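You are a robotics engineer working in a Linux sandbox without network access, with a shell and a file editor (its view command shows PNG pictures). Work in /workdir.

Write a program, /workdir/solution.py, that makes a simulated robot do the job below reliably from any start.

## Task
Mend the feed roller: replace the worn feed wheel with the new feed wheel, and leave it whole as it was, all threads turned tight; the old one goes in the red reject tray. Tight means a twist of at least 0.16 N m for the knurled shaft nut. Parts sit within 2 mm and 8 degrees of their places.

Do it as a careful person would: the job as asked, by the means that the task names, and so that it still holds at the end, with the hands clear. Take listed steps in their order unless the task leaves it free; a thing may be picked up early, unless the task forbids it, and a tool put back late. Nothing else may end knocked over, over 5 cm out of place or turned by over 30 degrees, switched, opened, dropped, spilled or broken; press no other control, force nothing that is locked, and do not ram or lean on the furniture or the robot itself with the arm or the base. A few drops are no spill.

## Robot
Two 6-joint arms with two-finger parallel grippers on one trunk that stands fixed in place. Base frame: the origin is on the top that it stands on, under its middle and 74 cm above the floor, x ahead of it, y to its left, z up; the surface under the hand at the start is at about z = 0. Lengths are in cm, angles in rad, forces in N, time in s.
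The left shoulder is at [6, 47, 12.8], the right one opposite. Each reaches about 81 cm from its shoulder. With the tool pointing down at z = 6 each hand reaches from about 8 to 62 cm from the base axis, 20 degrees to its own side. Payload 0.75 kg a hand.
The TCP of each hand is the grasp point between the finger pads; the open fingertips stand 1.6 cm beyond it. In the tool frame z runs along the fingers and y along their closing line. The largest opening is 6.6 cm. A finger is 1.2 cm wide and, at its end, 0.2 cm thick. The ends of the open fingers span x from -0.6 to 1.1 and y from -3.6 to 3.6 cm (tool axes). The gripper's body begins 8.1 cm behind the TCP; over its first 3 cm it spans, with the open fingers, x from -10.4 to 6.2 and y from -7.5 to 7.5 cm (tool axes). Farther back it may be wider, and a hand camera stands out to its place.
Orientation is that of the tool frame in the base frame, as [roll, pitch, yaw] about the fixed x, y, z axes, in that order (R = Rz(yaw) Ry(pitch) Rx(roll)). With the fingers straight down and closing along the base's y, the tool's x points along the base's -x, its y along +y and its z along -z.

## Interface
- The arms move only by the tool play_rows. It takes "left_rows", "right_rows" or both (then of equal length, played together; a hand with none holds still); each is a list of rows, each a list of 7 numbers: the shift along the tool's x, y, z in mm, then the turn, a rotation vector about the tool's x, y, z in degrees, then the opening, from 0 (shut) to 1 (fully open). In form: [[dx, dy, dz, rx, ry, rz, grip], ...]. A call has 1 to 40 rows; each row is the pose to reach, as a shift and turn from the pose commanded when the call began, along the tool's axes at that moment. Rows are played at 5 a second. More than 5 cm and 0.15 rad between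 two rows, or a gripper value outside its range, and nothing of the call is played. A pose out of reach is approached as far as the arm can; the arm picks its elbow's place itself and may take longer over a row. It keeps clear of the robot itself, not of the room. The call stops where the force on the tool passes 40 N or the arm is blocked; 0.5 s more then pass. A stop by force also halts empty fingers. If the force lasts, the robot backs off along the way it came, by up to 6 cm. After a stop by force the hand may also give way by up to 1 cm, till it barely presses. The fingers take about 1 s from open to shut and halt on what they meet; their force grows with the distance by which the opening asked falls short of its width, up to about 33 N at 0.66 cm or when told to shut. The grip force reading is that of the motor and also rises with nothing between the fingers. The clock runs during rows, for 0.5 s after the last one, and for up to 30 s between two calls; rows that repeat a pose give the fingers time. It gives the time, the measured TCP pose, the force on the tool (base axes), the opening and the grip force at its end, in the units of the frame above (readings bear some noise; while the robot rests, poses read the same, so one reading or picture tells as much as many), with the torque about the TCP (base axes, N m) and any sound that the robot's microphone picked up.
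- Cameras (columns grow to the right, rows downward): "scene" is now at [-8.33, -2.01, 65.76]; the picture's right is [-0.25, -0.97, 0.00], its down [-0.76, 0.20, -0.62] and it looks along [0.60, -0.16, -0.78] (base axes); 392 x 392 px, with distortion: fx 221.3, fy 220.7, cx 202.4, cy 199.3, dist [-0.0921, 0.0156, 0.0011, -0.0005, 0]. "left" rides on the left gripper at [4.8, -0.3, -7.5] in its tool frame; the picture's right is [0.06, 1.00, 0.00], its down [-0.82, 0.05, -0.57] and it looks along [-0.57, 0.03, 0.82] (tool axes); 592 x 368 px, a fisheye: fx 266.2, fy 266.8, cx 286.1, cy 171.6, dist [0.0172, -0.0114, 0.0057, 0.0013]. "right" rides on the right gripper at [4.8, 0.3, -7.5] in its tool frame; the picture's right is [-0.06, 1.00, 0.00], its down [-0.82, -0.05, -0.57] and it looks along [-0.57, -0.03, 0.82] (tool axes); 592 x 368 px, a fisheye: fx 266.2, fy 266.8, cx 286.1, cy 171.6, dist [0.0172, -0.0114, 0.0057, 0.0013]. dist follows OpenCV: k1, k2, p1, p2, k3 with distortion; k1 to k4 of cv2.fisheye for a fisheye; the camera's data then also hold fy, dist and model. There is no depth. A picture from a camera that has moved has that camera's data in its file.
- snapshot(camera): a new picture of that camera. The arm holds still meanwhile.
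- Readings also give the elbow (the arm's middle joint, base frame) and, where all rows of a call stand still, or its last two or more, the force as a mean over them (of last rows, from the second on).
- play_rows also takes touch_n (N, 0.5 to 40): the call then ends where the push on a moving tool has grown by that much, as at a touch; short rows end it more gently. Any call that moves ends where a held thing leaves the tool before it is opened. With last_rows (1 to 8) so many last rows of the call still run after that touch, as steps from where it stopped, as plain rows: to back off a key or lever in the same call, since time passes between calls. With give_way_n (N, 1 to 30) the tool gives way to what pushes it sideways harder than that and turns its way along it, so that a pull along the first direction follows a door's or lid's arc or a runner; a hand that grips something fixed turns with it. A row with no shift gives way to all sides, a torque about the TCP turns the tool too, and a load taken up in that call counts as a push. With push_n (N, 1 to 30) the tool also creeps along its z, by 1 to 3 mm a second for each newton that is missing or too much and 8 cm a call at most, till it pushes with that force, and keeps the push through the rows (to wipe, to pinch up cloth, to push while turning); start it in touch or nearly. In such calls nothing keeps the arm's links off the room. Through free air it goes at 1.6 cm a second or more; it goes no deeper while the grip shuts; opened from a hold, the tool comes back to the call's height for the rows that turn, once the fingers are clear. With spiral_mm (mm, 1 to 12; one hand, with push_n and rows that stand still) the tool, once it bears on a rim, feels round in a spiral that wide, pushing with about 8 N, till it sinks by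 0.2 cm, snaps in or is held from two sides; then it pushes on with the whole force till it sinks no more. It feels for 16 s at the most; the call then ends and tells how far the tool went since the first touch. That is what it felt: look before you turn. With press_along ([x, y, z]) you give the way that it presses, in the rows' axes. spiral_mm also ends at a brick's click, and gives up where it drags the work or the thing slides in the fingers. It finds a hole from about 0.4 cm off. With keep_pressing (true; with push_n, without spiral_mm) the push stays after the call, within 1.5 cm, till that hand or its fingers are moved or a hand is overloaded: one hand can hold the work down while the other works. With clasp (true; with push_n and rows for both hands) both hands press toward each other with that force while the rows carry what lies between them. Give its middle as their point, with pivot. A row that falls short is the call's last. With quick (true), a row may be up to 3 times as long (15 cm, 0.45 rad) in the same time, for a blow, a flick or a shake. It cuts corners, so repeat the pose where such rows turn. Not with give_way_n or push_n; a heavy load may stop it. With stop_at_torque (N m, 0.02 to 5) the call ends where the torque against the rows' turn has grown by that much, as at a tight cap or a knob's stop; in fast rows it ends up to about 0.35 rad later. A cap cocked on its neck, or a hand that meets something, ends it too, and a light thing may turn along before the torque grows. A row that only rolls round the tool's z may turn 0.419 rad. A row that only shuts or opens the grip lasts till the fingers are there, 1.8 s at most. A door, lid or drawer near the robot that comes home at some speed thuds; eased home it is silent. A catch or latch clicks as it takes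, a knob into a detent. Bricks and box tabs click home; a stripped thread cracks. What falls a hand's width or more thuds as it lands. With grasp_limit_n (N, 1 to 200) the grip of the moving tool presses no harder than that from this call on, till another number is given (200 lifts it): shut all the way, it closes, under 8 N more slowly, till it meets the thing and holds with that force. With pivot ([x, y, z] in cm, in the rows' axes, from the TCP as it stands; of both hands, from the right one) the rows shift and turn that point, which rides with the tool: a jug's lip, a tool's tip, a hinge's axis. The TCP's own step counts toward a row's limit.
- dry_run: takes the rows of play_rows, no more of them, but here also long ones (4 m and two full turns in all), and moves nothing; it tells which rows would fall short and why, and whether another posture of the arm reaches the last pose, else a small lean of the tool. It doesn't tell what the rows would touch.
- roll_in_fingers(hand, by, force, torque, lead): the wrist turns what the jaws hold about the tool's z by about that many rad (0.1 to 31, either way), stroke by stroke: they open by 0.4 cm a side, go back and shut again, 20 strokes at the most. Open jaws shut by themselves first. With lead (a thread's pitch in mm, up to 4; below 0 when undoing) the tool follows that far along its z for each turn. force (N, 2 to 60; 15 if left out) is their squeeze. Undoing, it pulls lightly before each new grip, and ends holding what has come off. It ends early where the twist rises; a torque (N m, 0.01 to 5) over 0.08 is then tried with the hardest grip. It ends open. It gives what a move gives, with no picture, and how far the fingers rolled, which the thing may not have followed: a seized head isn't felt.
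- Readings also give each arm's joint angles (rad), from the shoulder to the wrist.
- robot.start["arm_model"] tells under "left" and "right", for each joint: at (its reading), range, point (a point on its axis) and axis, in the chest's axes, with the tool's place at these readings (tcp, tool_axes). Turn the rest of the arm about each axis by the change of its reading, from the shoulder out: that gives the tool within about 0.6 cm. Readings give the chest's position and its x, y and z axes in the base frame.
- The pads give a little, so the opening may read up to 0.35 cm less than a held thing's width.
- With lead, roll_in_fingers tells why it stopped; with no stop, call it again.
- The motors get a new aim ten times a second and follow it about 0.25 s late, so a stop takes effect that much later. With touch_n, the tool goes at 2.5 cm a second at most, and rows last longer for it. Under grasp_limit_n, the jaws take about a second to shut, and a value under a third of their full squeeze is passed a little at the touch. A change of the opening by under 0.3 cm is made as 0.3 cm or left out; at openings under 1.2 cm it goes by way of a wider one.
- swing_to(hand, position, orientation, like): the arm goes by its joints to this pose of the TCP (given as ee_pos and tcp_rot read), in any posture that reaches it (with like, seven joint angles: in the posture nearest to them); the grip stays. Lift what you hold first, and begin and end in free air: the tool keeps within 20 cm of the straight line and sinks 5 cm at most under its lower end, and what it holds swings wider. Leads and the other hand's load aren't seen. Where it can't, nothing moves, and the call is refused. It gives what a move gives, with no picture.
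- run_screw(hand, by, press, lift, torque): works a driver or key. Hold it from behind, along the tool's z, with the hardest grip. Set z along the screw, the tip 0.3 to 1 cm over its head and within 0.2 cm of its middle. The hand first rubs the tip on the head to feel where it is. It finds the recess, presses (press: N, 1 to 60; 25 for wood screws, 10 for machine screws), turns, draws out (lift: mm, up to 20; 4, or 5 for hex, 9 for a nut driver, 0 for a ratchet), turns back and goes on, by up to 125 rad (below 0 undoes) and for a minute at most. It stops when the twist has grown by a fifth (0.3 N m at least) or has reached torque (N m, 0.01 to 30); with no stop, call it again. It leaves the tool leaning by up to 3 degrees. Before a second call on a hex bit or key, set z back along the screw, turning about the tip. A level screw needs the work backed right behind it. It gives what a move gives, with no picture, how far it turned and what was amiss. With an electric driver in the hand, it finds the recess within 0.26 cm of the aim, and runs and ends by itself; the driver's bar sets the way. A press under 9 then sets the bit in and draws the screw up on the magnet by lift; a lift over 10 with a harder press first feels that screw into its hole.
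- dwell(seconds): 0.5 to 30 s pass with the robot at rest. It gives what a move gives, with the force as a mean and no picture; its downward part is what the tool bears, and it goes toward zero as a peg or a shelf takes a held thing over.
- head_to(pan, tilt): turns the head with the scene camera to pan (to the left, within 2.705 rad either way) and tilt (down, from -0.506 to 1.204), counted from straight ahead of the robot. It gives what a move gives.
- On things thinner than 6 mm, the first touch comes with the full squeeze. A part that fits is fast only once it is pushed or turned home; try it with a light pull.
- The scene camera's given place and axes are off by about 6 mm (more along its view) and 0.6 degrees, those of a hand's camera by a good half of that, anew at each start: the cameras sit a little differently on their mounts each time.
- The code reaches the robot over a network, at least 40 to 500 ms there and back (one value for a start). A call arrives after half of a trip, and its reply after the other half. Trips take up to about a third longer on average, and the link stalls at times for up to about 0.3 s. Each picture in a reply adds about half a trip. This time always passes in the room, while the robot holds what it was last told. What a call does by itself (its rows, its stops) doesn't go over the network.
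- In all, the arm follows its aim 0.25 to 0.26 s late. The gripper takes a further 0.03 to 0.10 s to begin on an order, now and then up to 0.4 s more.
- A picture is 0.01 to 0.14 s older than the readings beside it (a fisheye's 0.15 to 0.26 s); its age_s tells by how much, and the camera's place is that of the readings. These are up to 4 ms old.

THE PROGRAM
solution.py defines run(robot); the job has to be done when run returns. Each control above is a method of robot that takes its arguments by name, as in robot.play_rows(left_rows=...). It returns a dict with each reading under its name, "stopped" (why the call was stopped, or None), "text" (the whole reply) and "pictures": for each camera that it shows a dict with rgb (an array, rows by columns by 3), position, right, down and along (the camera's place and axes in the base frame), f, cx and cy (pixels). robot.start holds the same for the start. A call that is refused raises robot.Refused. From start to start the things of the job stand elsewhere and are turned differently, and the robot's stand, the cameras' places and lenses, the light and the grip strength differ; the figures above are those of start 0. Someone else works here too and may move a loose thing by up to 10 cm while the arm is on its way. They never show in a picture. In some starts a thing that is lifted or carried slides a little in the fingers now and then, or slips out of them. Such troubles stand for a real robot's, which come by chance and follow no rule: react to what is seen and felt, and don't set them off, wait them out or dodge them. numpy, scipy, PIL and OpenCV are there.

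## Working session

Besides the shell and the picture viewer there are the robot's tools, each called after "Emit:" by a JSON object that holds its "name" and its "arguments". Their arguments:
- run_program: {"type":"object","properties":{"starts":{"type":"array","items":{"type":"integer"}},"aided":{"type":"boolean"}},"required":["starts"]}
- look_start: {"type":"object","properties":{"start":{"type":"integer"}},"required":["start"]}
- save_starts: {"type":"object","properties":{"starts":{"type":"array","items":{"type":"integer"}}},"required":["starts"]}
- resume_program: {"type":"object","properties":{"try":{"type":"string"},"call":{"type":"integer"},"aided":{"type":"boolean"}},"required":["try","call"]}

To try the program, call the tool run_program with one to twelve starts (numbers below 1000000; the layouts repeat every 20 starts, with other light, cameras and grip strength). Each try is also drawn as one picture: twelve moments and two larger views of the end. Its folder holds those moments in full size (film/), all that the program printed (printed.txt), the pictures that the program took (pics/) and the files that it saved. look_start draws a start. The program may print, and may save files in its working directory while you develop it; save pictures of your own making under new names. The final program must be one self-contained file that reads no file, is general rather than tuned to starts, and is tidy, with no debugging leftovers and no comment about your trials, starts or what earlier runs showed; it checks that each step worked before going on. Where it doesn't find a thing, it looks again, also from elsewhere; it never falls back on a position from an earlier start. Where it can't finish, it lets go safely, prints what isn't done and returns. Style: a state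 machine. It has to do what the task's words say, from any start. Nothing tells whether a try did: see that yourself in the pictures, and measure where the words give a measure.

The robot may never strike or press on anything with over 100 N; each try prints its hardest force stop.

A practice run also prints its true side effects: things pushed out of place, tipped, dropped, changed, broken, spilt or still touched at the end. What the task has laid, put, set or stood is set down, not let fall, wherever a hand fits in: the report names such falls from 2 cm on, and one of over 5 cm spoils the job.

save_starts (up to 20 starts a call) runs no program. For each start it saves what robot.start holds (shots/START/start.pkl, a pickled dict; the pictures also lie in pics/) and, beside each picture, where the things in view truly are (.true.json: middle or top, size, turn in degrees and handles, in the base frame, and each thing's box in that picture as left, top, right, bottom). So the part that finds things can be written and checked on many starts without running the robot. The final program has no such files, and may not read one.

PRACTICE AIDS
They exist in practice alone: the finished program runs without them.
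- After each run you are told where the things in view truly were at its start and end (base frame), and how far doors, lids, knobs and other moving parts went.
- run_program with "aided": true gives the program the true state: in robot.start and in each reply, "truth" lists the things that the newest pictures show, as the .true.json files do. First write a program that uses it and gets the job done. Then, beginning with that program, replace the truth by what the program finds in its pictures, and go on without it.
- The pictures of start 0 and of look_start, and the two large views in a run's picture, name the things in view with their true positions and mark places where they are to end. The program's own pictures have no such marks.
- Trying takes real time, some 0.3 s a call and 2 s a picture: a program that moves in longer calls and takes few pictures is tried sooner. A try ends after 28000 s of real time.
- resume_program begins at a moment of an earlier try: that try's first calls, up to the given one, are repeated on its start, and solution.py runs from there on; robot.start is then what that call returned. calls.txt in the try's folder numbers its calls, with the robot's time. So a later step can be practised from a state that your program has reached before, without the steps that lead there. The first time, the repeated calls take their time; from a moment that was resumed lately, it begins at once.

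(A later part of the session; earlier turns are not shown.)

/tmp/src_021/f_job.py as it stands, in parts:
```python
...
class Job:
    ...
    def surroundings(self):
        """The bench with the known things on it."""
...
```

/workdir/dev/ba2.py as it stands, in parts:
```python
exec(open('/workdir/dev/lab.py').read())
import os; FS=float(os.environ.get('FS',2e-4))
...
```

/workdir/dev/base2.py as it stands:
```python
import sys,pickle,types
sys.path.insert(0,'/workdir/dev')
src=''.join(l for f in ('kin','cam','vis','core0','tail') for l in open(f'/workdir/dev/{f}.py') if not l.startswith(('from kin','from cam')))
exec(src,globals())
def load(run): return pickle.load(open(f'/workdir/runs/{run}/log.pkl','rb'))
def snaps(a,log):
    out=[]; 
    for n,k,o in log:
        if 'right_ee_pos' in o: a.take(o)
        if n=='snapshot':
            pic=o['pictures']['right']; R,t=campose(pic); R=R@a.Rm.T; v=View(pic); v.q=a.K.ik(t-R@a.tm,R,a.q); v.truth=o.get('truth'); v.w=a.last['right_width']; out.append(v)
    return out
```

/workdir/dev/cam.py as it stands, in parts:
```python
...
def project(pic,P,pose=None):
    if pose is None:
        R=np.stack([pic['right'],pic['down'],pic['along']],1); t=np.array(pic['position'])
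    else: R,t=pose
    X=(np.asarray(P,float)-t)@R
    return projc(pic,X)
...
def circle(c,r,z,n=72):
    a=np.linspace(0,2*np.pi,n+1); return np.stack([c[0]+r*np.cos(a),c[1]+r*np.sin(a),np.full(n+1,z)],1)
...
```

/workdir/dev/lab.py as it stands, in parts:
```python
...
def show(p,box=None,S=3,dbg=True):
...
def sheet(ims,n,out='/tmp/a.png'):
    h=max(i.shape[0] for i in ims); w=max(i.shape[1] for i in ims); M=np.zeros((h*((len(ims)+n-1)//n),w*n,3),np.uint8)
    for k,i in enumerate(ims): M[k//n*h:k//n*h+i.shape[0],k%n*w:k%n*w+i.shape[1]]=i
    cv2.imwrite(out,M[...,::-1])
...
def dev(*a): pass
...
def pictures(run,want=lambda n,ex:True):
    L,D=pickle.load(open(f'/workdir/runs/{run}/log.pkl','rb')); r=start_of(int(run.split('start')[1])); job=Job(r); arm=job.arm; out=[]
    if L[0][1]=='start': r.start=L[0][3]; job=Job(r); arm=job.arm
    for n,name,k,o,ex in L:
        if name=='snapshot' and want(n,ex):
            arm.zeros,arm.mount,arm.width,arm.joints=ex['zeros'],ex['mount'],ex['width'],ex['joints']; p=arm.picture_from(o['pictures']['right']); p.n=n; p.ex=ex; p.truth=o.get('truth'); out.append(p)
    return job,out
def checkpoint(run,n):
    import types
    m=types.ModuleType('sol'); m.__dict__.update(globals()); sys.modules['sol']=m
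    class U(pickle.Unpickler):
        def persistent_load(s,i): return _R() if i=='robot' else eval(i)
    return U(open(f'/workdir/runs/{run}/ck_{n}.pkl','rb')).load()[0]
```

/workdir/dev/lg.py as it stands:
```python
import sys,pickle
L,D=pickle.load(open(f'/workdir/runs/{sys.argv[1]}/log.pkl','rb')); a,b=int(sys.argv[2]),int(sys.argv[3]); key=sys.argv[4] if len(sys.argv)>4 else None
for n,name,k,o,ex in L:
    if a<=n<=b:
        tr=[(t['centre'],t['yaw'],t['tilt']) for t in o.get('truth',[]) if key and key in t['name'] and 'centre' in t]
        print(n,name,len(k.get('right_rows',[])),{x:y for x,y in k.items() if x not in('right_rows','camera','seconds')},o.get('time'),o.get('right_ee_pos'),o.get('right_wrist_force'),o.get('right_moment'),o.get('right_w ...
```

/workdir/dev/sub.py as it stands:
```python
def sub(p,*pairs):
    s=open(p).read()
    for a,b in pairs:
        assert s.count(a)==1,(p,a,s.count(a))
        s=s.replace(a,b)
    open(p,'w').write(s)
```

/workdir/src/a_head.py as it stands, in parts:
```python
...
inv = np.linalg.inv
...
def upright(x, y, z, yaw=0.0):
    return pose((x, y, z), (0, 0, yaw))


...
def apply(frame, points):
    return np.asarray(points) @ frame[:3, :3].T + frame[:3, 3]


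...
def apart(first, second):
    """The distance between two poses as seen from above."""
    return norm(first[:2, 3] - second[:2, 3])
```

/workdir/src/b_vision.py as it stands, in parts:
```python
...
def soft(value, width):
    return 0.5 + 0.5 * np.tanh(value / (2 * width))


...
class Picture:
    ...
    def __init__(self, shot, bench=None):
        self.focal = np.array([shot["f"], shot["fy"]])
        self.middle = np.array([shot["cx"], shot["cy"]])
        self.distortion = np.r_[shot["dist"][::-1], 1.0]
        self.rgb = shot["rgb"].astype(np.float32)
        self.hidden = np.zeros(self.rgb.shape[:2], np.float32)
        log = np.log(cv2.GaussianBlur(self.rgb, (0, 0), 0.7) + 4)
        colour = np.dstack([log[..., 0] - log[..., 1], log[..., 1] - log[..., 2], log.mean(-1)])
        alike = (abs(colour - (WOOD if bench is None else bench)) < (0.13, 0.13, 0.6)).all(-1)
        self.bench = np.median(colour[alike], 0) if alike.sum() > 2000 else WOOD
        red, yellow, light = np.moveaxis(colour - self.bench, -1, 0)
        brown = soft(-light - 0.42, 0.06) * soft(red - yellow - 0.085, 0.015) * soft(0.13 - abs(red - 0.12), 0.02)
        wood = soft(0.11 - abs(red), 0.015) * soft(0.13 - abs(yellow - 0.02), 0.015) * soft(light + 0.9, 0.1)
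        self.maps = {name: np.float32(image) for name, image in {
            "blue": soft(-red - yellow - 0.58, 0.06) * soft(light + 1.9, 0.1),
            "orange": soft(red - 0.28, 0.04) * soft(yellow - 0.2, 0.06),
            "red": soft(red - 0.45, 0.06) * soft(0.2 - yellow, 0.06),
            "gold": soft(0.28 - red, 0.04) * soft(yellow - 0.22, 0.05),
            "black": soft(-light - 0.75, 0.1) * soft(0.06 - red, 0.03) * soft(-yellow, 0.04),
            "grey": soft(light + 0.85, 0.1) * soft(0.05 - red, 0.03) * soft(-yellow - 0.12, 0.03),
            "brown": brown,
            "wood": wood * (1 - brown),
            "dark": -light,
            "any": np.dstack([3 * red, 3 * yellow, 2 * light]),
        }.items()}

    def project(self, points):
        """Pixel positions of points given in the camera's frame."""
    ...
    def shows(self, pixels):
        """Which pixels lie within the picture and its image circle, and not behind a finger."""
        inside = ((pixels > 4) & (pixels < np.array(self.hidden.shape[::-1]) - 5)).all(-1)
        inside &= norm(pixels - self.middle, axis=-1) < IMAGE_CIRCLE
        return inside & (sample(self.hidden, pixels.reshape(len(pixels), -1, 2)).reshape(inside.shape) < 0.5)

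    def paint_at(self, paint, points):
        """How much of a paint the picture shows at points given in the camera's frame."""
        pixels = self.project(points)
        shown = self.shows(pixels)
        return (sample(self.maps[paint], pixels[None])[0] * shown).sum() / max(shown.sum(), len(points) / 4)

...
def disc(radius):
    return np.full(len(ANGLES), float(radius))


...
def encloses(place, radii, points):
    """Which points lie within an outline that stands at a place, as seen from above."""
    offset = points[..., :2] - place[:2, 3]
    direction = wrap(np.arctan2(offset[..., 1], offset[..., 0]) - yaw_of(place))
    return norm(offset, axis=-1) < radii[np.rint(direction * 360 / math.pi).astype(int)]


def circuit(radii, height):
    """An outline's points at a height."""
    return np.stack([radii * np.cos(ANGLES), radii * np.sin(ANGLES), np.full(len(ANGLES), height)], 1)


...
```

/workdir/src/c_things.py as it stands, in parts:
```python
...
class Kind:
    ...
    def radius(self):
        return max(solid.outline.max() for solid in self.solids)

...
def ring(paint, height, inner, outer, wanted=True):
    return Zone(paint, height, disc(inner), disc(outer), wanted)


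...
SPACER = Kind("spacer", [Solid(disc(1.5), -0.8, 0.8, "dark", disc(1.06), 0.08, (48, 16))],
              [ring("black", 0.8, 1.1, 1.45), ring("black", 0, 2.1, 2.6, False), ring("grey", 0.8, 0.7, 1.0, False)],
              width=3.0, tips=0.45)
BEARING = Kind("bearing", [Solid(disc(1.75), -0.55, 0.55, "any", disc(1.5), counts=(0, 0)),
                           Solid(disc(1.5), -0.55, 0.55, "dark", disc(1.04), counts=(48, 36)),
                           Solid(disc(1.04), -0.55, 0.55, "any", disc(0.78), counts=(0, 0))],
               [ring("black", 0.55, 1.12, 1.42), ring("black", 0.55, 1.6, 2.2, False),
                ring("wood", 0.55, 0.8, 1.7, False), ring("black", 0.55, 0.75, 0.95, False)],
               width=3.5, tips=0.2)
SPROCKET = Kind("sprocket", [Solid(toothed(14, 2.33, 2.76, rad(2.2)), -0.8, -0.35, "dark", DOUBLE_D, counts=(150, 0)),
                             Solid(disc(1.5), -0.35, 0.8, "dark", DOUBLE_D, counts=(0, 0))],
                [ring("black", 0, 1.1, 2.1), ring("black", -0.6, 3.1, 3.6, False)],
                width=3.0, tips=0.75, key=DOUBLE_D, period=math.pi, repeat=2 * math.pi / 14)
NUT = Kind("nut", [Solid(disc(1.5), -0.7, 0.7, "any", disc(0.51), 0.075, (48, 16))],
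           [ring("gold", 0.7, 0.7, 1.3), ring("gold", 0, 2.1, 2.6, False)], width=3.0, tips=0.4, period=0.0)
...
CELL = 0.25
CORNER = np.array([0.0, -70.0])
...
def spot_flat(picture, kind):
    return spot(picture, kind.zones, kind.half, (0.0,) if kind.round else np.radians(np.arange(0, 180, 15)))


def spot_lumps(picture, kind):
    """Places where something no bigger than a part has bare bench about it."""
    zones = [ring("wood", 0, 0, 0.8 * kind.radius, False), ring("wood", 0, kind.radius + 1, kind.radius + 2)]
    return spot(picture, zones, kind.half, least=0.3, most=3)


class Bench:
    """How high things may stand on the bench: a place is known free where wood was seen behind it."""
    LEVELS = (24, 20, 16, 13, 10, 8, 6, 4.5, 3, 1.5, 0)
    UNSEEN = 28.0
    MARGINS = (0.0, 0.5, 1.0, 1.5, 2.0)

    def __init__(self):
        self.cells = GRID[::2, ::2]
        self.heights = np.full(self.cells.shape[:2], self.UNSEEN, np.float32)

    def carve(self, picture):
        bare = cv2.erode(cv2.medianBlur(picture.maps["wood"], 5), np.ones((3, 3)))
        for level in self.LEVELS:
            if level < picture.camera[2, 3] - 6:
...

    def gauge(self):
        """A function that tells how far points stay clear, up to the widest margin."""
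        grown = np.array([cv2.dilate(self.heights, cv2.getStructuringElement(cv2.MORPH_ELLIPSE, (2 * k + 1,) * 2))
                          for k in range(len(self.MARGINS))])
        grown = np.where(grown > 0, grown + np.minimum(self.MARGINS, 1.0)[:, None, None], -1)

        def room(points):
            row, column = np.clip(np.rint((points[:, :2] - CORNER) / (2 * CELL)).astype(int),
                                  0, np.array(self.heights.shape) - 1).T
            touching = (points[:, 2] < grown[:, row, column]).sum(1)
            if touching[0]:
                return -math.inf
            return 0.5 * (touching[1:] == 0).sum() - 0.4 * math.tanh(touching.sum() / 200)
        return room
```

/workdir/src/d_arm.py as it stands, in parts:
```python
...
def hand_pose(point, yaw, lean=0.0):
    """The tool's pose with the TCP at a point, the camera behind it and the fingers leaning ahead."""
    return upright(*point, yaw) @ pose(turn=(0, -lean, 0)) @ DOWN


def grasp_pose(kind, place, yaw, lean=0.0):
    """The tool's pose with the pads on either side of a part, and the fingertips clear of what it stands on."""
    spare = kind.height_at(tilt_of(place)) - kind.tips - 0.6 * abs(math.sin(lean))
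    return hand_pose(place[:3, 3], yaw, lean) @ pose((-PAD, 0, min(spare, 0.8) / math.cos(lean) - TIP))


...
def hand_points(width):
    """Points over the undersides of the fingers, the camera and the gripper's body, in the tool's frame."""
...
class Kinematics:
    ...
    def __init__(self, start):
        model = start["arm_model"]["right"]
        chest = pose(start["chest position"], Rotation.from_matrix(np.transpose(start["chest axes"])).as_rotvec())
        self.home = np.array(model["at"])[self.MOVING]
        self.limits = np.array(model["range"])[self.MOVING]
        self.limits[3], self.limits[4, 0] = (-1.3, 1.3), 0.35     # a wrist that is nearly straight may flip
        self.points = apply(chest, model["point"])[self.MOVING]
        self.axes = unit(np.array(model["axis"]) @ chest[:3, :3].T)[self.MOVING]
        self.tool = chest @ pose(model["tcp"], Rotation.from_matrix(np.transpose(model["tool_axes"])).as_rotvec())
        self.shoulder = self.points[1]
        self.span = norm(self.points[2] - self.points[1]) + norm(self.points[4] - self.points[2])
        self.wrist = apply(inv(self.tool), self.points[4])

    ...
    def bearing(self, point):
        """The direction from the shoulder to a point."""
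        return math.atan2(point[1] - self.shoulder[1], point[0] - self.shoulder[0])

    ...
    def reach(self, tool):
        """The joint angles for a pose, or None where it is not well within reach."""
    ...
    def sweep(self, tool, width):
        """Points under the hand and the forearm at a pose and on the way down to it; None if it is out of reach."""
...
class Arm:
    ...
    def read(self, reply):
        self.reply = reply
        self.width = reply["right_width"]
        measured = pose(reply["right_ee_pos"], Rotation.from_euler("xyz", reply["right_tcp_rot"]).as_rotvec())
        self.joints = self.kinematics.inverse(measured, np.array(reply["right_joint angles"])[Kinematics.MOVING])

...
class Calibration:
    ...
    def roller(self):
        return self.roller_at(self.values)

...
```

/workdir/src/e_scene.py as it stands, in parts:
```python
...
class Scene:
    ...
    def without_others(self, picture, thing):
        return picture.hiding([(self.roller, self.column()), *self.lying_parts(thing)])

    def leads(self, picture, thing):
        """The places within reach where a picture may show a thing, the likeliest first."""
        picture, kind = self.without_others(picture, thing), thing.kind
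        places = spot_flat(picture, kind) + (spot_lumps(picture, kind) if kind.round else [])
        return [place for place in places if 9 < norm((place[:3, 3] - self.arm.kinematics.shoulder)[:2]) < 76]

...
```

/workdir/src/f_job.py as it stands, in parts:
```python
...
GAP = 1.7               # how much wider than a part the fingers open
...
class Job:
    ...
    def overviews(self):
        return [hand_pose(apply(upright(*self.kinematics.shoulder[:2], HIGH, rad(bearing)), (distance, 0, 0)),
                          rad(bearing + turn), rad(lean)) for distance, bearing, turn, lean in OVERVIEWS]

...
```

View /tmp/a.png

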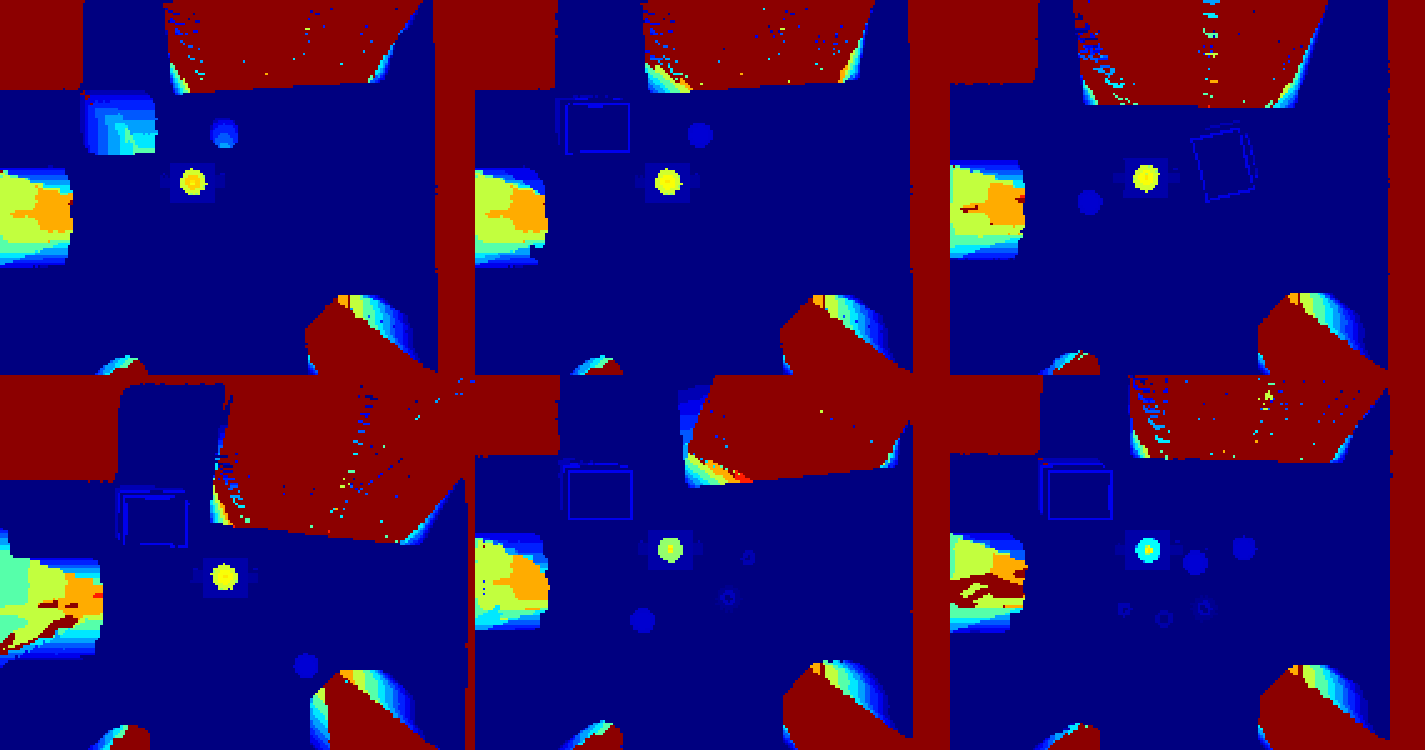

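```bash
cd /workdir && cat > /tmp/v1.py <<'E'
exec(open('/workdir/dev/lab.py').read())
job,P=pictures('037_start30',lambda n,ex:n in(156,160,168,186))
ims=[]
for p in P:
    im=show(p,S=1,dbg=False).copy()
    for rel,col in(((2.1,-3.4,2.76),(255,0,0)),((-4.5,13.9,0.8),(0,255,0))):
        W=p.ex['roller']@upright(*rel); px=p.project(apply(inv(p.camera),W[:3,3])); cv2.circle(im,tuple(np.int32(px)),22,col,1)
    cv2.putText(im,str(p.n),(5,20),0,0.7,(255,255,255),2); ims.append(im)
sheet(ims,2)
E
python /tmp/v1.py;  awk '/#### DROP/{p=1} p' runs/037_start30/dev.txt | cut -c1-170 | grep "plan" | head -20
```

```text
149   plan [ 36.19 -17.84  15.  ] turn 0 lean 0 cost 1.20 room 2.00
152   plan [ 36.19 -17.84  23.5 ] turn 0 lean 0 cost 1.88 room 2.00
156   plan [ 37.33 -21.76  15.  ] turn 0 lean 0 cost 1.20 room 2.00
160   plan [ 41.69 -10.36  23.5 ] turn 0 lean 0 cost 2.58 room 2.00
164   plan [ 42.79 -24.22  15.  ] turn 67 lean 0 cost 1.25 room 2.00
168   plan [ 42.43 -19.73   3.39] turn 75 lean 35 cost 4.64 room 0.40
172   plan [ 39.63 -14.21  15.  ] turn -107 lean 0 cost 1.36 room 2.00
175   plan [ 37.97 -15.46  23.5 ] turn -88 lean 0 cost 1.93 room 2.00
178   plan [ 12.6  -61.68  32.  ] turn -102 lean 0 cost 2.61 room 2.00
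179   plan [ 48.35 -19.86  15.  ] turn 144 lean 0 cost 1.20 room 2.00
186   plan [ 48.35 -19.86  23.5 ] turn 144 lean 0 cost 1.88 room 2.00
190   plan [ -6.63 -56.85  32.  ] turn -136 lean 0 cost 5.29 room 2.00
194   plan [ 45.07 -67.89  32.  ] turn 145 lean 0 cost 2.66 room 2.00
195   plan [ 39.63 -14.21  15.  ] turn -107 lean 0 cost 1.41 room 2.00
198   plan [ 37.57 -23.17  15.  ] turn 0 lean 0 cost 1.20 room 2.00
202   plan [ 43.1 -25.5  15. ] turn 67 lean 0 cost 1.25 room 2.00
207   plan [ 43.1 -25.5  23.5] turn 67 lean 0 cost 1.93 room 2.00
210   plan [ 42.62 -24.69  15.  ] turn 67 lean 0 cost 1.25 room 2.00
214   plan [36.15  0.13 11.  ] turn 125 lean 0 cost 2.04 room 2.00
218   plan [ 40.61 -28.47  11.  ] turn 68 lean 0 cost 0.93 room 2.00
```

View /tmp/a.png

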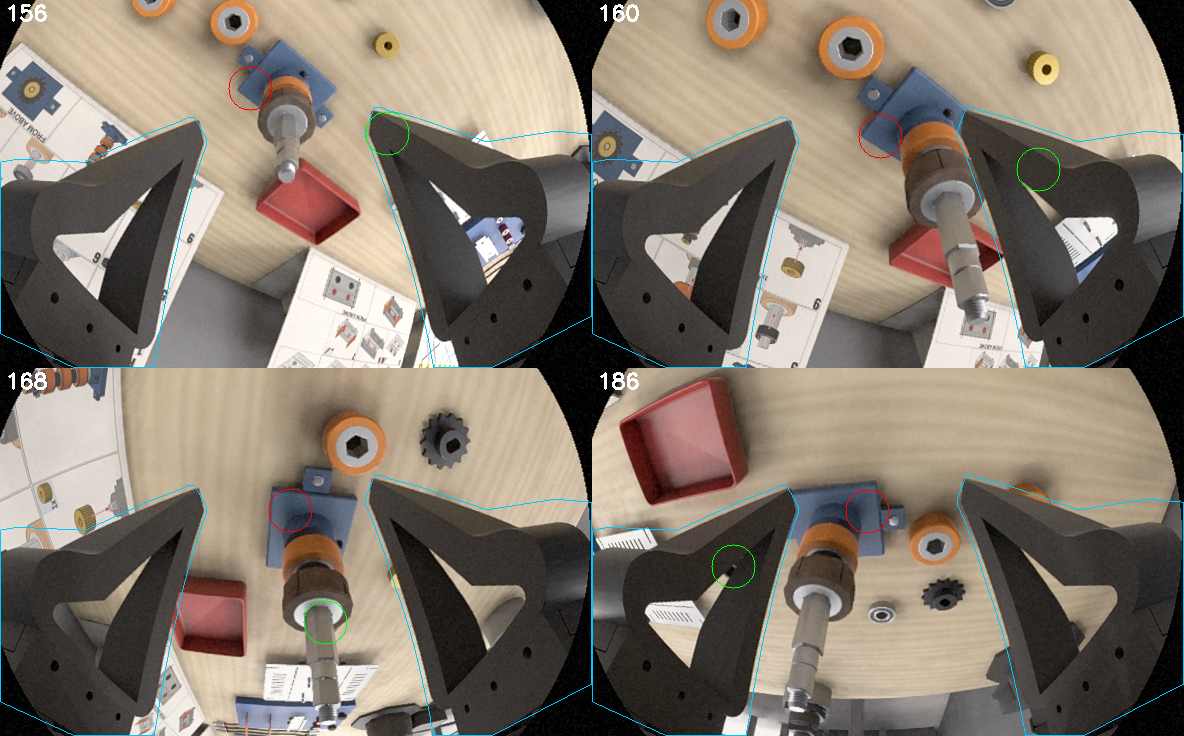

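```bash
cd /workdir && python dev/lg.py 037_start30 190 203 | cut -c1-230; cat > /tmp/v3.py <<'E'
exec(open('/workdir/dev/lab.py').read())
import glob
res={}
for run in sorted(glob.glob('/workdir/runs/036_*'))+sorted(glob.glob('/workdir/runs/034_*'))[:6]:
    run=run.split('/')[-1]
    try: job,P=pictures(run,lambda n,ex:ex['state'] in('FETCH','PARK') and n%2==0)
    except Exception as e: print(run,e); continue
    row={}
    for p in P:
        p.maps['nb']=p.maps['black']*(1-p.maps['blue'])
        for name,where,place,seat in p.ex['things']:
            if where=='BENCH' and name in('spacer','sprocket','bearing'):
                k={'spacer':SPACER,'sprocket':SPROCKET,'bearing':BEARING}[name]; f=k.zones[0]
                pts=apply(inv(p.camera)@place,circuit((f.inner+f.outer)/2,f.height)[::15])
                if p.shows(p.project(pts)).all(): row.setdefault(name,[]).append((p.paint_at('black',pts),p.paint_at('nb',pts)))
        pts=apply(inv(p.camera)@p.ex['roller'],circuit(disc(3.5),1.2)[::15]); 
        if p.shows(p.project(pts)).all(): row.setdefault('base',[]).append((p.paint_at('black',pts),p.paint_at('nb',pts)))
    print(run,{k:np.median(v,0).round(2).tolist() for k,v in sorted(row.items())})
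E
python /tmp/v3.py
```

```text
190 snapshot 0 {} None None None None None None  {'taken': ''} 
191 play_rows 40 {} 379.5 [18.78, -39.26, 28.11] [1.7, 1.4, 2.3] [0.04, -0.05, 0.03] 6.58 0.1  {'stops so far': '1, the hardest at 40 N'} 
192 play_rows 35 {} 387.4 [-6.45, -57.11, 31.96] [1.0, 1.0, -2.6] [0.07, -0.11, 0.03] 6.58 0.1  {'the right upper arm leant on something, up to 8 N': '', 'stops so far': '1, the hardest at 40 N'} 
193 dwell 0 {} 388.6 [-6.47, -57.12, 31.99] [2.4, 1.6, -3.0] [0.05, -0.02, 0.02] 6.58 0.0  {'stops so far': '1, the hardest at 40 N'} 
194 snapshot 0 {} None None None None None None  {'taken': ''} 
195 play_rows 40 {} 392.9 [1.0, -57.25, 32.43] [-0.4, 1.8, 0.1] [0.12, -0.03, -0.01] 6.58 0.0 stopped in row 13 (right hand): the force on the tool passed its limit at 40 N (the readings are from after the stop); the commanded pos
196 play_rows 1 {} 394.0 [1.79, -57.5, 32.43] [-0.6, 0.8, -3.3] [-0.06, 0.09, 0.0] 6.58 0.1  {'stops so far': '2, the hardest at 40 N'} 
197 swing_to 0 {'hand': 'right', 'position': [1.8486577603550634, -57.43245827875086, 32.74349123012703], 'like': [-1.9810687047768052, -0.7348542547704878, 0.0, 1.8332878067114597, 0.01992643239025453, 2.033233347084927, 1.992194
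198 play_rows 31 {} 397.1 [9.59, -47.86, 30.71] [-0.1, -0.2, 2.4] [0.07, 0.06, 0.0] 6.58 0.0  {'stops so far': '2, the hardest at 40 N'} 
199 play_rows 40 {} 399.9 [7.25, -46.74, 30.31] [0.9, 0.1, 2.3] [0.0, -0.08, -0.01] 6.58 0.1  {'stops so far': '2, the hardest at 40 N'} 
200 play_rows 18 {} 404.1 [11.88, -50.04, 29.85] [-0.8, 1.1, -3.4] [0.03, 0.1, -0.04] 6.58 0.1  {'stops so far': '2, the hardest at 40 N'} 
201 play_rows 40 {} 406.9 [6.34, -47.9, 30.36] [0.4, 0.1, 0.6] [0.04, -0.03, -0.01] 6.58 0.1  {'stops so far': '2, the hardest at 40 N'} 
202 play_rows 16 {} 408.8 [11.16, -56.27, 29.07] [0.6, 4.4, 2.0] [-0.5, -0.08, -0.03] 6.58 0.0 stopped in row 7 (right hand): the force on the tool passed its limit at 40 N (the readings are from after the stop); the commanded pos
203 play_rows 1 {} 409.9 [11.19, -55.62, 29.07] [-0.3, -1.1, -2.1] [-0.08, -0.02, -0.02] 6.58 0.1  {'stops so far': '3, the hardest at 40 N'} 
036_start105 {'base': [0.57, 0.06], 'bearing': [0.0, 0.0]}
036_start111 {}
036_start112 {'base': [0.58, 0.05], 'bearing': [0.88, 0.85], 'sprocket': [0.99, 0.95]}
036_start114 {'base': [0.57, 0.0], 'bearing': [1.0, 0.94]}
036_start119 {'base': [0.54, 0.01], 'bearing': [0.58, 0.55]}
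036_start120 {'bearing': [0.68, 0.65], 'sprocket': [0.98, 0.97]}
036_start121 {'base': [0.56, 0.04], 'bearing': [0.99, 0.95], 'sprocket': [0.97, 0.94]}
036_start122 {'base': [0.45, 0.0], 'bearing': [0.98, 0.93]}
036_start123 {'base': [0.55, 0.01], 'bearing': [0.97, 0.93], 'sprocket': [0.97, 0.96]}
036_start126 {'base': [0.57, 0.08], 'sprocket': [0.99, 0.96]}
036_start138 {'base': [0.56, 0.02], 'bearing': [0.15, 0.15], 'sprocket': [0.5, 0.49]}
036_start139 {'base': [0.68, 0.17], 'bearing': [0.99, 0.96]}
034_start104 {}
```

```bash
cd /workdir && cat > dev/reachmap.py <<'E'
import sys
exec(open('/workdir/dev/lab.py').read())
from multiprocessing import Pool
def can(job,gauge,kind,place,leans,step=15):
    k=job.kinematics; ahead=k.bearing(place[:3,3])
    for lean in sorted(leans,key=abs):
        for yaw in np.radians(np.arange(0,360,step)):
            tool=grasp_pose(kind,place,yaw,lean)
            if gauge(apply(tool,hand_points(kind.width+GAP)))==-math.inf: continue
            pts=k.sweep(tool,kind.width+GAP)
            if pts is not None and gauge(pts)>-math.inf: return abs(math.degrees(lean))
    return -1
def one(a):
    run,n=a; job=checkpoint(run,n); gauge=job.scene.surroundings().gauge(); c=job.scene.roller[:2,3]
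    leans=np.radians(np.arange(-63,64,7)); rows=[]
    for x in np.arange(20,-21,-2):
        rows.append(''.join({-1:' #'}.get(v,' .' if v==0 else f' {v/7:.0f}') for v in [can(job,gauge,NUT,upright(c[0]+x,c[1]+y,0.7),leans) for y in np.arange(20,-21,-2)]))
    return rows
if __name__=='__main__':
    R=Pool(2).map(one,[('037_start26',82),('037_start29',132),('037_start27',187),('037_start30',144)])
    for a,b in((0,1),(2,3)):
        for l,r in zip(R[a],R[b]): print(l,' | ',r)
        print()
E
time python dev/reachmap.py
```

```text
 # # # # # # # # # # # # # # # # # # # # #  |   # # # # # # # # # # # # # # # # # # # # #
 # # # # # # # # # # # # # # # # # # # # #  |   # # # # # 3 # # # # # # # # # # # # # # #
 7 # # # # # # # # # # # # # # # # # # # #  |   # # # # # # # # # # # # # # # # # # # # #
 5 5 6 7 6 8 # # # # # # # # # # # # # # #  |   2 # # . . # 6 6 # # # # # # # # # # # # #
 5 4 5 4 4 5 5 5 8 # # # # # # # # # # # #  |   2 # . . . . 2 8 # # # # # # # # # # # # #
 4 3 3 3 3 3 3 6 # # # # # # 3 # # # # # #  |   2 1 . . . # 1 # # # # # # # # # # # # # #
 3 3 2 2 1 1 1 # # # # # # # # # # # # 3 1  |   1 . . . . . . # 4 # # # # # # # # # # # #
 3 2 2 1 1 . . 5 # # # # # 2 1 . # . 5 # .  |   . . . . . . . # # # # # # # # # # 4 5 5 #
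 3 2 1 1 . . 1 5 # # # # # # # . . . . . .  |   1 . . . . . 2 3 # # # # # # # 3 2 3 3 3 3
 3 2 1 . . . 3 # # # # # # # 2 . . . . . .  |   2 . . . . . 2 5 # # # # # # 5 1 . 1 1 1 1
 3 1 . . . 2 2 4 # # # # # 4 2 . . 2 . # .  |   3 1 . . . . 2 4 # # # # # 4 2 . . . . . .
 3 1 . . . 2 2 5 # # # # # # 2 . . # . . .  |   3 1 . . . . 2 4 # # # # # 5 2 . . . . . .
 3 1 . 1 # # 1 3 4 5 6 5 5 3 1 1 . . . . .  |   3 1 . . . . 1 3 4 6 6 # 5 3 1 . . . . . .
 3 1 . . 5 1 3 2 3 3 4 4 3 2 . . . . . . .  |   3 1 . . . . . 2 3 4 4 3 2 1 . . . . . . .
 3 1 . . . . . . 1 2 2 2 1 . . . . . . . .  |   3 1 . . . . . . 1 2 2 2 1 . . . . . . . .
 3 1 . . . . . . . . . . . . . . . . . . .  |   3 1 . . . . . . . . . . . . . . . . . . .
 3 1 . . . . . . . . . . . . . . . . . . .  |   3 1 . . . . . . . . . . . . . . . . . . 1
 2 . . . . . . . . . . . . . . . . . . . .  |   2 . . . . . . . . . . . . . . . . . 1 2 2
 1 . . . . . . . . . . . . . . . . . . . .  |   . . . . . . . . . . . . . . . . . 1 5 8 8
 . . . . . . . . . . . . . . . . . . . . .  |   . . . . . . . . . . . . . . . . . 6 # # #
 . . . . . . . . . . . . . . . . . . . . 1  |   . . . . . . . . . . . . . . . . 1 5 # # #

 # # # # # # # 3 # # # # # # # # # # # # #  |   # # # # # # # # # # # # # # # # # # # # #
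 # # # # # # # # # # # # # # # # # # # # #  |   # # # # # # # # # # # # # # # # # # # # #
 # # 5 5 4 3 3 # # # 4 # # # # # # # # # #  |   # # # 5 # 3 # # # # # # # # 6 5 5 5 5 5 5
 # # 6 5 5 # 2 2 # 2 3 # # # # # # # # # #  |   # # # 5 # # 2 4 # 4 # # # 5 4 3 3 3 3 3 3
 # # 4 3 3 # 1 1 . 1 2 # # # # # # # # # 5  |   # # 3 3 2 # 1 3 1 2 3 # 4 4 2 1 1 1 1 1 1
 # # 3 3 2 2 1 . . . # # # # # 4 4 4 4 4 3  |   # # # 2 2 1 1 . . . . . . . . . . . . . .
 4 4 3 3 2 1 . # 1 # # # # # # 2 2 2 2 2 1  |   3 3 3 2 1 1 . # 1 2 7 4 2 . . . . . . . .
 3 3 2 1 1 . . # # # # # # 5 4 . . . . . .  |   3 2 2 1 1 . . 1 # # # # 5 1 . . . . . . .
 6 3 2 1 . 1 1 # # # # # # 6 1 . . . . . .  |   # 2 1 1 . 1 1 # # # # # 5 3 1 . . . . . .
 2 2 1 . . . 2 # # # # # # 3 2 . . . . . .  |   2 1 1 . . . 2 # # # # # # # # . . . . 4 #
 2 1 1 . . . 2 5 # # # # # 4 2 . . . . . .  |   2 1 . . . . 2 4 # # # # # # # 1 . . . 4 #
 2 1 . . . . 2 4 # # # # # 4 2 . . . . . .  |   3 1 . . . . 2 4 # # # # # # # # . . . . 1
 3 1 . . . . 1 3 4 # # # 5 3 1 . . . . . .  |   3 1 . . . . 1 2 4 5 5 5 5 2 # # . . . . .
 3 1 . . . . . 1 2 3 4 3 3 2 . . . . . . .  |   3 1 . . . . . 1 2 3 4 3 2 2 . . . . . . .
 3 1 . . . . . . 1 2 2 2 1 . . 1 1 . . . .  |   3 1 . . . . . . 1 2 2 2 1 . . . . . . . .
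 3 1 . . . . . . . . . . . . . 1 3 1 . . .  |   3 1 . . . . . . . . . . . . . 1 1 . . . .
 3 1 . . . . . 2 . . . . . . . . . . . . .  |   3 1 . . . . . . . . . . . . . 2 2 . . . .
 2 1 . . . . . # # . . . . . . . . . . . .  |   1 . . . . . . . . . . . . . . . . . . . .
 1 . . . . . . 1 2 . . . . . . . . . . . .  |   1 . . . . . . . . . . . . . . . . . . . .
 . . . . . . . . . . . . . . . . . . . . .  |   . . . . . . . . . . . . . . . . . . . . .
 . . . . . . . . . . . . . . . . . . . . 1  |   . . . . . . . . . . . . . . . . . . . . 1

real	0m57.519s
user	1m52.540s
sys	0m0.128s
```

```bash
cd /workdir && cp -r src /tmp/src_0230 && cat > /tmp/e1.py <<'E'
exec(open('/workdir/dev/sub.py').read())
sub('/workdir/src/b_vision.py',
('''        wood = soft(0.11 - abs(red), 0.015) * soft(0.13 - abs(yellow - 0.02), 0.015) * soft(light + 0.9, 0.1)
''','''        wood = soft(0.11 - abs(red), 0.015) * soft(0.13 - abs(yellow - 0.02), 0.015) * soft(light + 0.9, 0.1)
        blue = soft(-red - yellow - 0.58, 0.06) * soft(light + 1.9, 0.1)
'''),
('''"blue": soft(-red - yellow - 0.58, 0.06) * soft(light + 1.9, 0.1),''','''"blue": blue,'''),
('''soft(0.06 - red, 0.03) * soft(-yellow, 0.04),''','''soft(0.06 - red, 0.03) * soft(-yellow, 0.04) * (1 - blue),'''))
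sub('/workdir/src/c_things.py',
('''    UNSEEN = 28.0
''','''    UNSEEN = 28.0
    WALL = 100.0
'''),
('''    def gauge(self):
        """A function that tells how far points stay clear, up to the widest margin."""
        grown = np.array([cv2.dilate(self.heights, cv2.getStructuringElement(cv2.MORPH_ELLIPSE, (2 * k + 1,) * 2))
''','''    def open_about(self, place, radius):
        """Whether the bench is low for the most part round a thing of this radius."""
        about = encloses(place, disc(radius + 3), self.cells) & ~encloses(place, disc(radius + 1), self.cells)
        return (self.heights[about] < 3.5).sum() > 0.5 * about.sum()

    def walled(self):
        """The heights, with walls all round as much of the bench top as has been seen."""
        outline = cv2.convexHull(1 + np.argwhere(self.heights[1:-1, 1:-1].T < self.UNSEEN).astype(np.int32))
        return np.where(cv2.fillConvexPoly(np.zeros_like(self.heights), outline, 1), self.heights, self.WALL)

    def gauge(self):
        """A function that tells how far points stay clear, up to the widest margin."""
        heights = self.walled()
        grown = np.array([cv2.dilate(heights, cv2.getStructuringElement(cv2.MORPH_ELLIPSE, (2 * k + 1,) * 2))
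'''))
sub('/workdir/src/e_scene.py',
('''        """The places within reach where a picture may show a thing, the likeliest first."""
        picture, kind = self.without_others(picture, thing), thing.kind
        places = spot_flat(picture, kind) + (spot_lumps(picture, kind) if kind.round else [])
''','''        """The places on the bench and within reach where a picture may show a thing, the likeliest first."""
        picture, kind, bench = self.without_others(picture, thing), thing.kind, self.surroundings()
        places = spot_flat(picture, kind)
        if kind.round:
            places = [place for place in places + spot_lumps(picture, kind) if bench.open_about(place, kind.radius)]
'''))
E
python /tmp/e1.py; cat > /tmp/v4.py <<'E'
exec(open('/workdir/dev/lab.py').read())
job=checkpoint('037_start30',144); k=job.kinematics; print(k.limits)
for v in job.overviews(): print(v[:3,3],k.reach(v))
for z in(2,11,15,23.5,32):
    print(z,[(lambda j: None if j is None else round(j[1],2))(k.reach(hand_pose(k.shoulder*(1,1,0)+(d*0.7,d*0.7,z),0.78))) for d in(17,19,21,23,25,28)])
E
python /tmp/v4.py
```

```text
[[-3.054  3.054]
 [-1.815  1.222]
 [ 0.035  3.107]
 [-1.3    1.3  ]
 [ 0.35   2.199]
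 [-3.054  3.054]]
[ 30.575 -29.803  32.   ] [ 0.611 -0.155  1.435  0.001  1.862  1.308]
[ 23.207 -22.435  32.   ] [ 0.96  -0.155  1.435 -0.001  1.862 -1.31 ]
[ 21.556 -31.454  32.   ] [ 0.786 -0.411  1.667 -0.     1.886 -0.001]
[ 34.991 -18.019  32.   ] [ 0.786  0.179  1.029 -0.     1.847 -0.001]
[ 41.708 -34.013  32.   ] [ 0.349  0.13   1.095 -0.     1.918 -0.001]
[ 20.235 -11.777  32.   ] [ 1.187  0.13   1.095 -0.     1.918 -0.001]
[ 40.404 -22.92   32.   ] [0.611 0.304 0.844 0.001 1.994 1.047]
[ 30.09  -12.606  32.   ] [ 0.96   0.303  0.845 -0.001  1.994 -1.048]
2 [np.float64(-0.34), np.float64(-0.27), np.float64(-0.2), np.float64(-0.14), np.float64(-0.08), np.float64(0.01)]
11 [np.float64(-0.58), np.float64(-0.5), np.float64(-0.42), np.float64(-0.35), np.float64(-0.28), np.float64(-0.18)]
15 [np.float64(-0.62), np.float64(-0.54), np.float64(-0.47), np.float64(-0.4), np.float64(-0.33), np.float64(-0.23)]
23.5 [np.float64(-0.64), np.float64(-0.57), np.float64(-0.5), np.float64(-0.43), np.float64(-0.37), np.float64(-0.27)]
32 [np.float64(-0.57), np.float64(-0.51), np.float64(-0.45), np.float64(-0.39), np.float64(-0.32), np.float64(-0.23)]
```

```bash
cd /workdir && cat > /tmp/e1.py <<'E'
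exec(open('/workdir/dev/sub.py').read())
sub('/workdir/src/d_arm.py',
('''        self.limits[3], self.limits[4, 0] = (-1.3, 1.3), 0.35     # a wrist that is nearly straight may flip
''','''        self.limits[0, 0], self.limits[1, 0] = -0.75, -0.62       # the arm stays out in front of its shoulder
        self.limits[3], self.limits[4, 0] = (-1.3, 1.3), 0.35     # a wrist that is nearly straight may flip
'''))
E
python /tmp/e1.py; cat > /tmp/v5.py <<'E'
exec(open('/workdir/dev/lab.py').read())
import re
from multiprocessing import Pool
def one(s):
    run=f'037_start{s}'; out=[]
    txt=open(f'/workdir/runs/{run}/dev.txt').read(); n0=int(re.findall(r'(\d+) #### DROP',txt)[-1])
    cks=sorted(int(re.findall(r'ck_(\d+)',f)[0]) for f in glob.glob(f'/workdir/runs/{run}/ck_*.pkl')); job=checkpoint(run,min(c for c in cks if c>n0))
    _,P=pictures(run,lambda n,ex:n>n0 and ex['state']=='SEARCH' and ex['part']==job.thing.kind.name)
    seen=[]
    for p in P:
        if any(apart(p.tool,o)<3 for o in seen): continue
        seen.append(p.tool); out.append((p.n,[tuple(np.round(l[:2,3]).astype(int).tolist()) for l in job.scene.leads(p,job.thing)]))
    return f'{run} {job.thing} '+' '.join(f'{n}:{l}' for n,l in out if l)
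for r in Pool(2).map(one,range(21,31)): print(r)
E
python /tmp/v5.py
```

```text
037_start21 the nut 134:[(68, -14), (71, -14), (70, -14), (39, -10), (36, -13)] 138:[(36, -12), (42, -18), (36, -18)] 144:[(42, -12), (41, -20), (42, -15)] 148:[(68, -13), (42, -12), (2, 3), (39, -9)] 156:[(3, -4), (39, -9), (56, -6)] 159:[(68, -14), (57, -20), (69, -13), (42, -18)] 162:[(54, -8)] 168:[(8, -56)]
037_start22 the nut 91:[(35, -14), (32, -17), (32, -22)] 94:[(38, -22), (50, -21), (32, -17)] 100:[(50, -12), (46, -69), (42, -69)] 104:[(52, -20), (31, -23), (56, -69)] 107:[(17, -68), (19, -65), (18, -68), (28, -69), (12, -69)]
037_start23 the nut 125:[(38, -8), (35, -12), (39, -19)] 128:[(38, -8), (35, -11), (57, -12)] 135:[(42, -10), (42, -15)] 141:[(54, -4)]
037_start24 the spacer 155:[(56, -62), (39, -9), (57, -55), (36, -12)] 158:[(58, -16), (42, -17), (57, -3)] 171:[(4, -2), (41, 11), (2, 3), (38, 10)] 174:[(56, -62), (60, -62), (42, -11), (46, 7)] 178:[(15, -43), (42, -17), (40, -20)] 188:[(29, 8), (36, 8), (42, -20), (40, 8), (42, -12), (36, -17), (42, -17)] 195:[(36, 8), (40, 8), (42, -20), (28, 8), (42, -11), (42, -17)] 199:[(30, 8), (33, 8), (42, -20), (37, -20), (41, 12), (36, -17), (42, -12)] 218:[(11, -38), (4, -4), (1, -4), (8, -38), (42, -11), (36, -17), (10, -38)] 225:[(12, -32), (1, -4), (22, -26), (2, -4), (22, -25)]
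037_start25 the nut 311:[(40, -9), (37, -12), (37, -17)] 315:[(42, 12), (37, -12), (43, -18)] 322:[(56, -2), (51, -7)] 328:[(30, -62), (31, -62)] 331:[(43, -11), (43, -17), (42, 13)]
037_start26 the nut 87:[(40, -9), (36, -12), (36, -17)] 91:[(52, -12), (52, -12), (42, -17), (36, -17)] 97:[(52, -12), (52, -11), (42, -18), (70, -58)]
037_start27 the bearing 193:[(40, -10), (40, -20), (37, -12)] 197:[(40, -20), (62, -15), (43, -11), (40, -19), (43, -16)] 200:[(58, -8), (59, -8), (37, -11), (54, -19)] 203:[(58, -8), (59, -9), (43, -18), (43, -12)]
037_start28 the bearing 147:[(41, -18), (48, -22), (40, -9), (37, -12)] 151:[(39, -20), (48, -22), (37, -17), (42, -16)] 158:[(42, -18), (42, -11), (42, -16)] 161:[(47, -20), (57, -52)] 173:[(40, -20), (59, -13), (37, -16), (42, -16)] 176:[(40, -20), (42, -17), (39, -25)] 179:[(42, -11), (67, -4), (42, -15)] 185:[(37, -18), (42, -18), (40, -20), (43, -16), (48, -20)] 188:[(41, 12), (36, -12), (36, -17)] 191:[(24, 12), (42, -12), (39, -10)] 194:[(39, -20), (42, -18), (36, -12), (42, -17), (36, -16)] 200:[(40, -20), (71, -11), (42, -18), (42, -11), (42, -14), (51, -30)] 204:[(42, -18), (42, -11), (46, -22), (42, -16)] 207:[(40, -20), (36, -16), (36, -11), (42, -16)] 231:[(62, -57), (62, -61), (42, -12), (41, 12), (37, -12)] 240:[(42, -18), (42, -14), (42, -12), (39, -9)] 243:[(42, -18), (42, -14), (43, -16), (40, -9), (42, -12)] 254:[(42, -12), (37, -12), (45, -36)] 259:[(63, -58), (63, -61), (4, -3), (36, -12), (42, -12)] 267:[(42, -14), (42, -18), (39, -10), (42, -12), (40, -19)] 280:[(37, -11), (37, -16), (39, -25)] 287:[(42, -18), (36, -12), (4, -3), (57, -54)] 298:[(61, -56), (16, -50), (37, -18), (39, -26)] 308:[(44, -35), (51, -31)] 322:[(42, -18), (36, -12), (36, -16), (1, 4)] 326:[(38, -20), (42, -20), (36, -12), (39, -9),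 (36, -17)] 411:[(2, 3), (2, -3)]
037_start29 the nut 138:[(35, -14), (31, -18), (31, -23)] 141:[(40, -20), (41, -20), (31, -17), (31, -22)] 152:[(40, -20), (41, -20), (31, -23)] 155:[(40, -20), (37, -24), (41, -20), (50, -4)] 168:[(40, -20), (41, -20), (37, -24), (31, -18)] 178:[(40, -20), (41, -20), (31, -18), (31, -22)]
037_start30 the spacer 149:[(35, -1), (56, -62), (35, -2), (40, -9), (37, -12)] 152:[(57, -5), (37, -12), (43, -18)] 160:[(43, -18), (37, -18)] 168:[(38, 8), (31, 8), (38, -21), (42, -21), (43, -11), (43, -14), (43, -18)] 175:[(7, -37), (46, -62), (62, -62), (43, -12), (37, -18), (37, -14)] 186:[(12, -38), (2, -4), (5, -4), (36, -18), (10, -38), (43, -18)] 194:[(13, -32), (2, 24), (2, -4), (35, -1)] 218:[(35, -1), (5, -2), (2, -4), (42, -8), (36, -1), (2, 3), (37, -12)] 222:[(37, -21), (30, 8), (42, -21), (40, -26), (43, -12), (37, -12)] 226:[(36, -1), (35, -1), (40, -9), (46, -5)] 239:[(35, -1), (36, 8), (37, -62), (35, -1), (37, -12), (43, -18)]
```

```bash
cd /workdir && cat > /tmp/e1.py <<'E'
exec(open('/workdir/dev/sub.py').read())
sub('/workdir/src/b_vision.py',
('''        self.maps = {name: np.float32(image) for name, image in {
''','''        self.maps = {name: np.float32(image) for name, image in {
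'''),
('''            "any": np.dstack([3 * red, 3 * yellow, 2 * light]),
        }.items()}
''','''            "any": np.dstack([3 * red, 3 * yellow, 2 * light]),
        }.items()}
        self.maps["ground"] = np.minimum(1, sum(self.maps[paint] for paint in ("wood", "blue", "red")))
'''))
sub('/workdir/src/c_things.py',
('''    """Places where something no bigger than a part has bare bench about it."""
    zones = [ring("wood", 0, 0, 0.8 * kind.radius, False), ring("wood", 0, kind.radius + 1, kind.radius + 2)]
''','''    """Places where something no bigger than a part lies on the bench, the roller's base or the tray."""
    zones = [ring("ground", 0, 0, 0.8 * kind.radius, False), ring("ground", 0, kind.radius + 1, kind.radius + 2)]
'''),
('''        about = encloses(place, disc(radius + 3), self.cells) & ~encloses(place, disc(radius + 1), self.cells)
        return (self.heights[about] < 3.5).sum() > 0.5 * about.sum()
''','''        return np.mean(self.walled()[self.cells_under(apply(place, circuit(disc(radius + 2), 0)))] < 3.5) > 0.55
'''),
('''    def walled(self):''','''    def cells_under(self, points):
        cells = np.rint((points[:, :2] - CORNER) / (2 * CELL)).astype(int)
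        return tuple(np.clip(cells, 0, np.array(self.heights.shape) - 1).T)

    def walled(self):'''),
('''            row, column = np.clip(np.rint((points[:, :2] - CORNER) / (2 * CELL)).astype(int),
                                  0, np.array(self.heights.shape) - 1).T
''','''            row, column = self.cells_under(points)
'''))
E
python /tmp/e1.py; python /tmp/v5.py
```

```text
037_start21 the nut 134:[(68, -14), (71, -14), (70, -14)] 138:[(24, 11), (58, 7)] 144:[(41, -20)] 148:[(68, -13), (2, 3), (25, 10), (68, -13)] 156:[(3, -4), (42, 11)] 159:[(68, -14), (57, -20), (69, -13)]
037_start22 the nut 91:[(19, 7), (54, 3)] 94:[(50, -21), (19, 6)] 107:[(19, -65)]
037_start23 the nut 125:[(23, 12), (57, 9)] 128:[(57, -12)]
037_start24 the spacer 155:[(56, -62), (57, -55), (58, -16), (24, 12)] 158:[(58, -16)] 171:[(4, -2), (41, 11), (38, 10)] 174:[(58, -56), (58, -16)] 188:[(29, 8), (36, 8), (42, -20), (40, 8), (23, 12), (58, -16)] 195:[(36, 8), (40, 8), (42, -20), (28, 8), (47, -3), (23, 12)] 199:[(30, 8), (33, 8), (42, -20), (37, -20), (41, 12)] 218:[(11, -38), (4, -4), (40, 12), (47, 2)] 225:[(12, -32), (22, -26)]
037_start25 the nut 315:[(42, 12)] 322:[(54, -2)] 328:[(30, -62), (31, -62)] 331:[(47, -1), (48, 4), (43, -15)]
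037_start26 the nut 91:[(52, -12), (52, -12)] 97:[(52, -12), (54, -42), (52, -11), (70, -58)]
037_start27 the bearing 193:[(25, 12), (54, -20)] 197:[(40, -20), (62, -15), (54, -18)] 200:[(58, -8), (59, -8), (54, -19), (25, 13)] 203:[(58, -8), (59, -9), (54, -19), (70, -17)]
037_start28 the bearing 147:[(41, -18), (24, 12), (41, -20)] 151:[(39, -20)] 158:[(42, -18)] 173:[(40, -20), (59, -13), (63, -11)] 176:[(40, -20)] 179:[(67, -4)] 185:[(37, -18), (42, -18), (40, -20), (42, -20), (58, -13)] 188:[(41, 12)] 191:[(24, 12), (58, -13), (42, 12)] 194:[(39, -20), (42, -18)] 200:[(40, -20), (42, -18), (42, -20)] 204:[(42, -18), (56, -53), (59, -13)] 207:[(40, -20), (42, -20)] 231:[(62, -61), (41, 12)] 240:[(42, -18), (42, -14)] 243:[(42, -18), (42, -14), (3, -2)] 254:[(59, -13), (3, -3)] 259:[(63, -58), (63, -61), (4, -3), (60, -13)] 267:[(42, -14), (42, -18), (42, -20)] 280:[(41, -20)] 287:[(42, -18), (4, -3), (57, -54), (41, -20)] 298:[(61, -56)] 322:[(42, -18), (42, 12), (25, 12)] 326:[(38, -20), (42, -20), (41, -21)]
037_start29 the nut 138:[(42, -57)] 141:[(40, -20), (41, -20), (47, -13)] 152:[(40, -20), (40, -20), (55, 3)] 155:[(40, -20), (40, -20), (46, -18)] 168:[(40, -20), (40, -20)] 178:[(40, -20), (40, -20), (46, -18), (4, -60)]
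037_start30 the spacer 149:[(35, -1), (56, -62), (35, -2), (25, 11)] 152:[(59, -13)] 168:[(38, 8), (31, 8), (38, -21), (42, -21), (40, -26), (50, -8)] 175:[(46, -62), (62, -62), (58, -52)] 186:[(12, -38), (5, -4), (10, -38), (54, 1), (48, 1)] 194:[(13, -32), (35, -1)] 218:[(35, -1), (5, -2), (42, -8), (35, -1), (4, -3)] 222:[(37, -21), (30, 8), (42, -21), (40, -26), (38, -20)] 226:[(36, -1), (35, -1), (54, 1)] 239:[(35, -1), (36, 8), (37, -62), (35, -1), (58, -13)]
```

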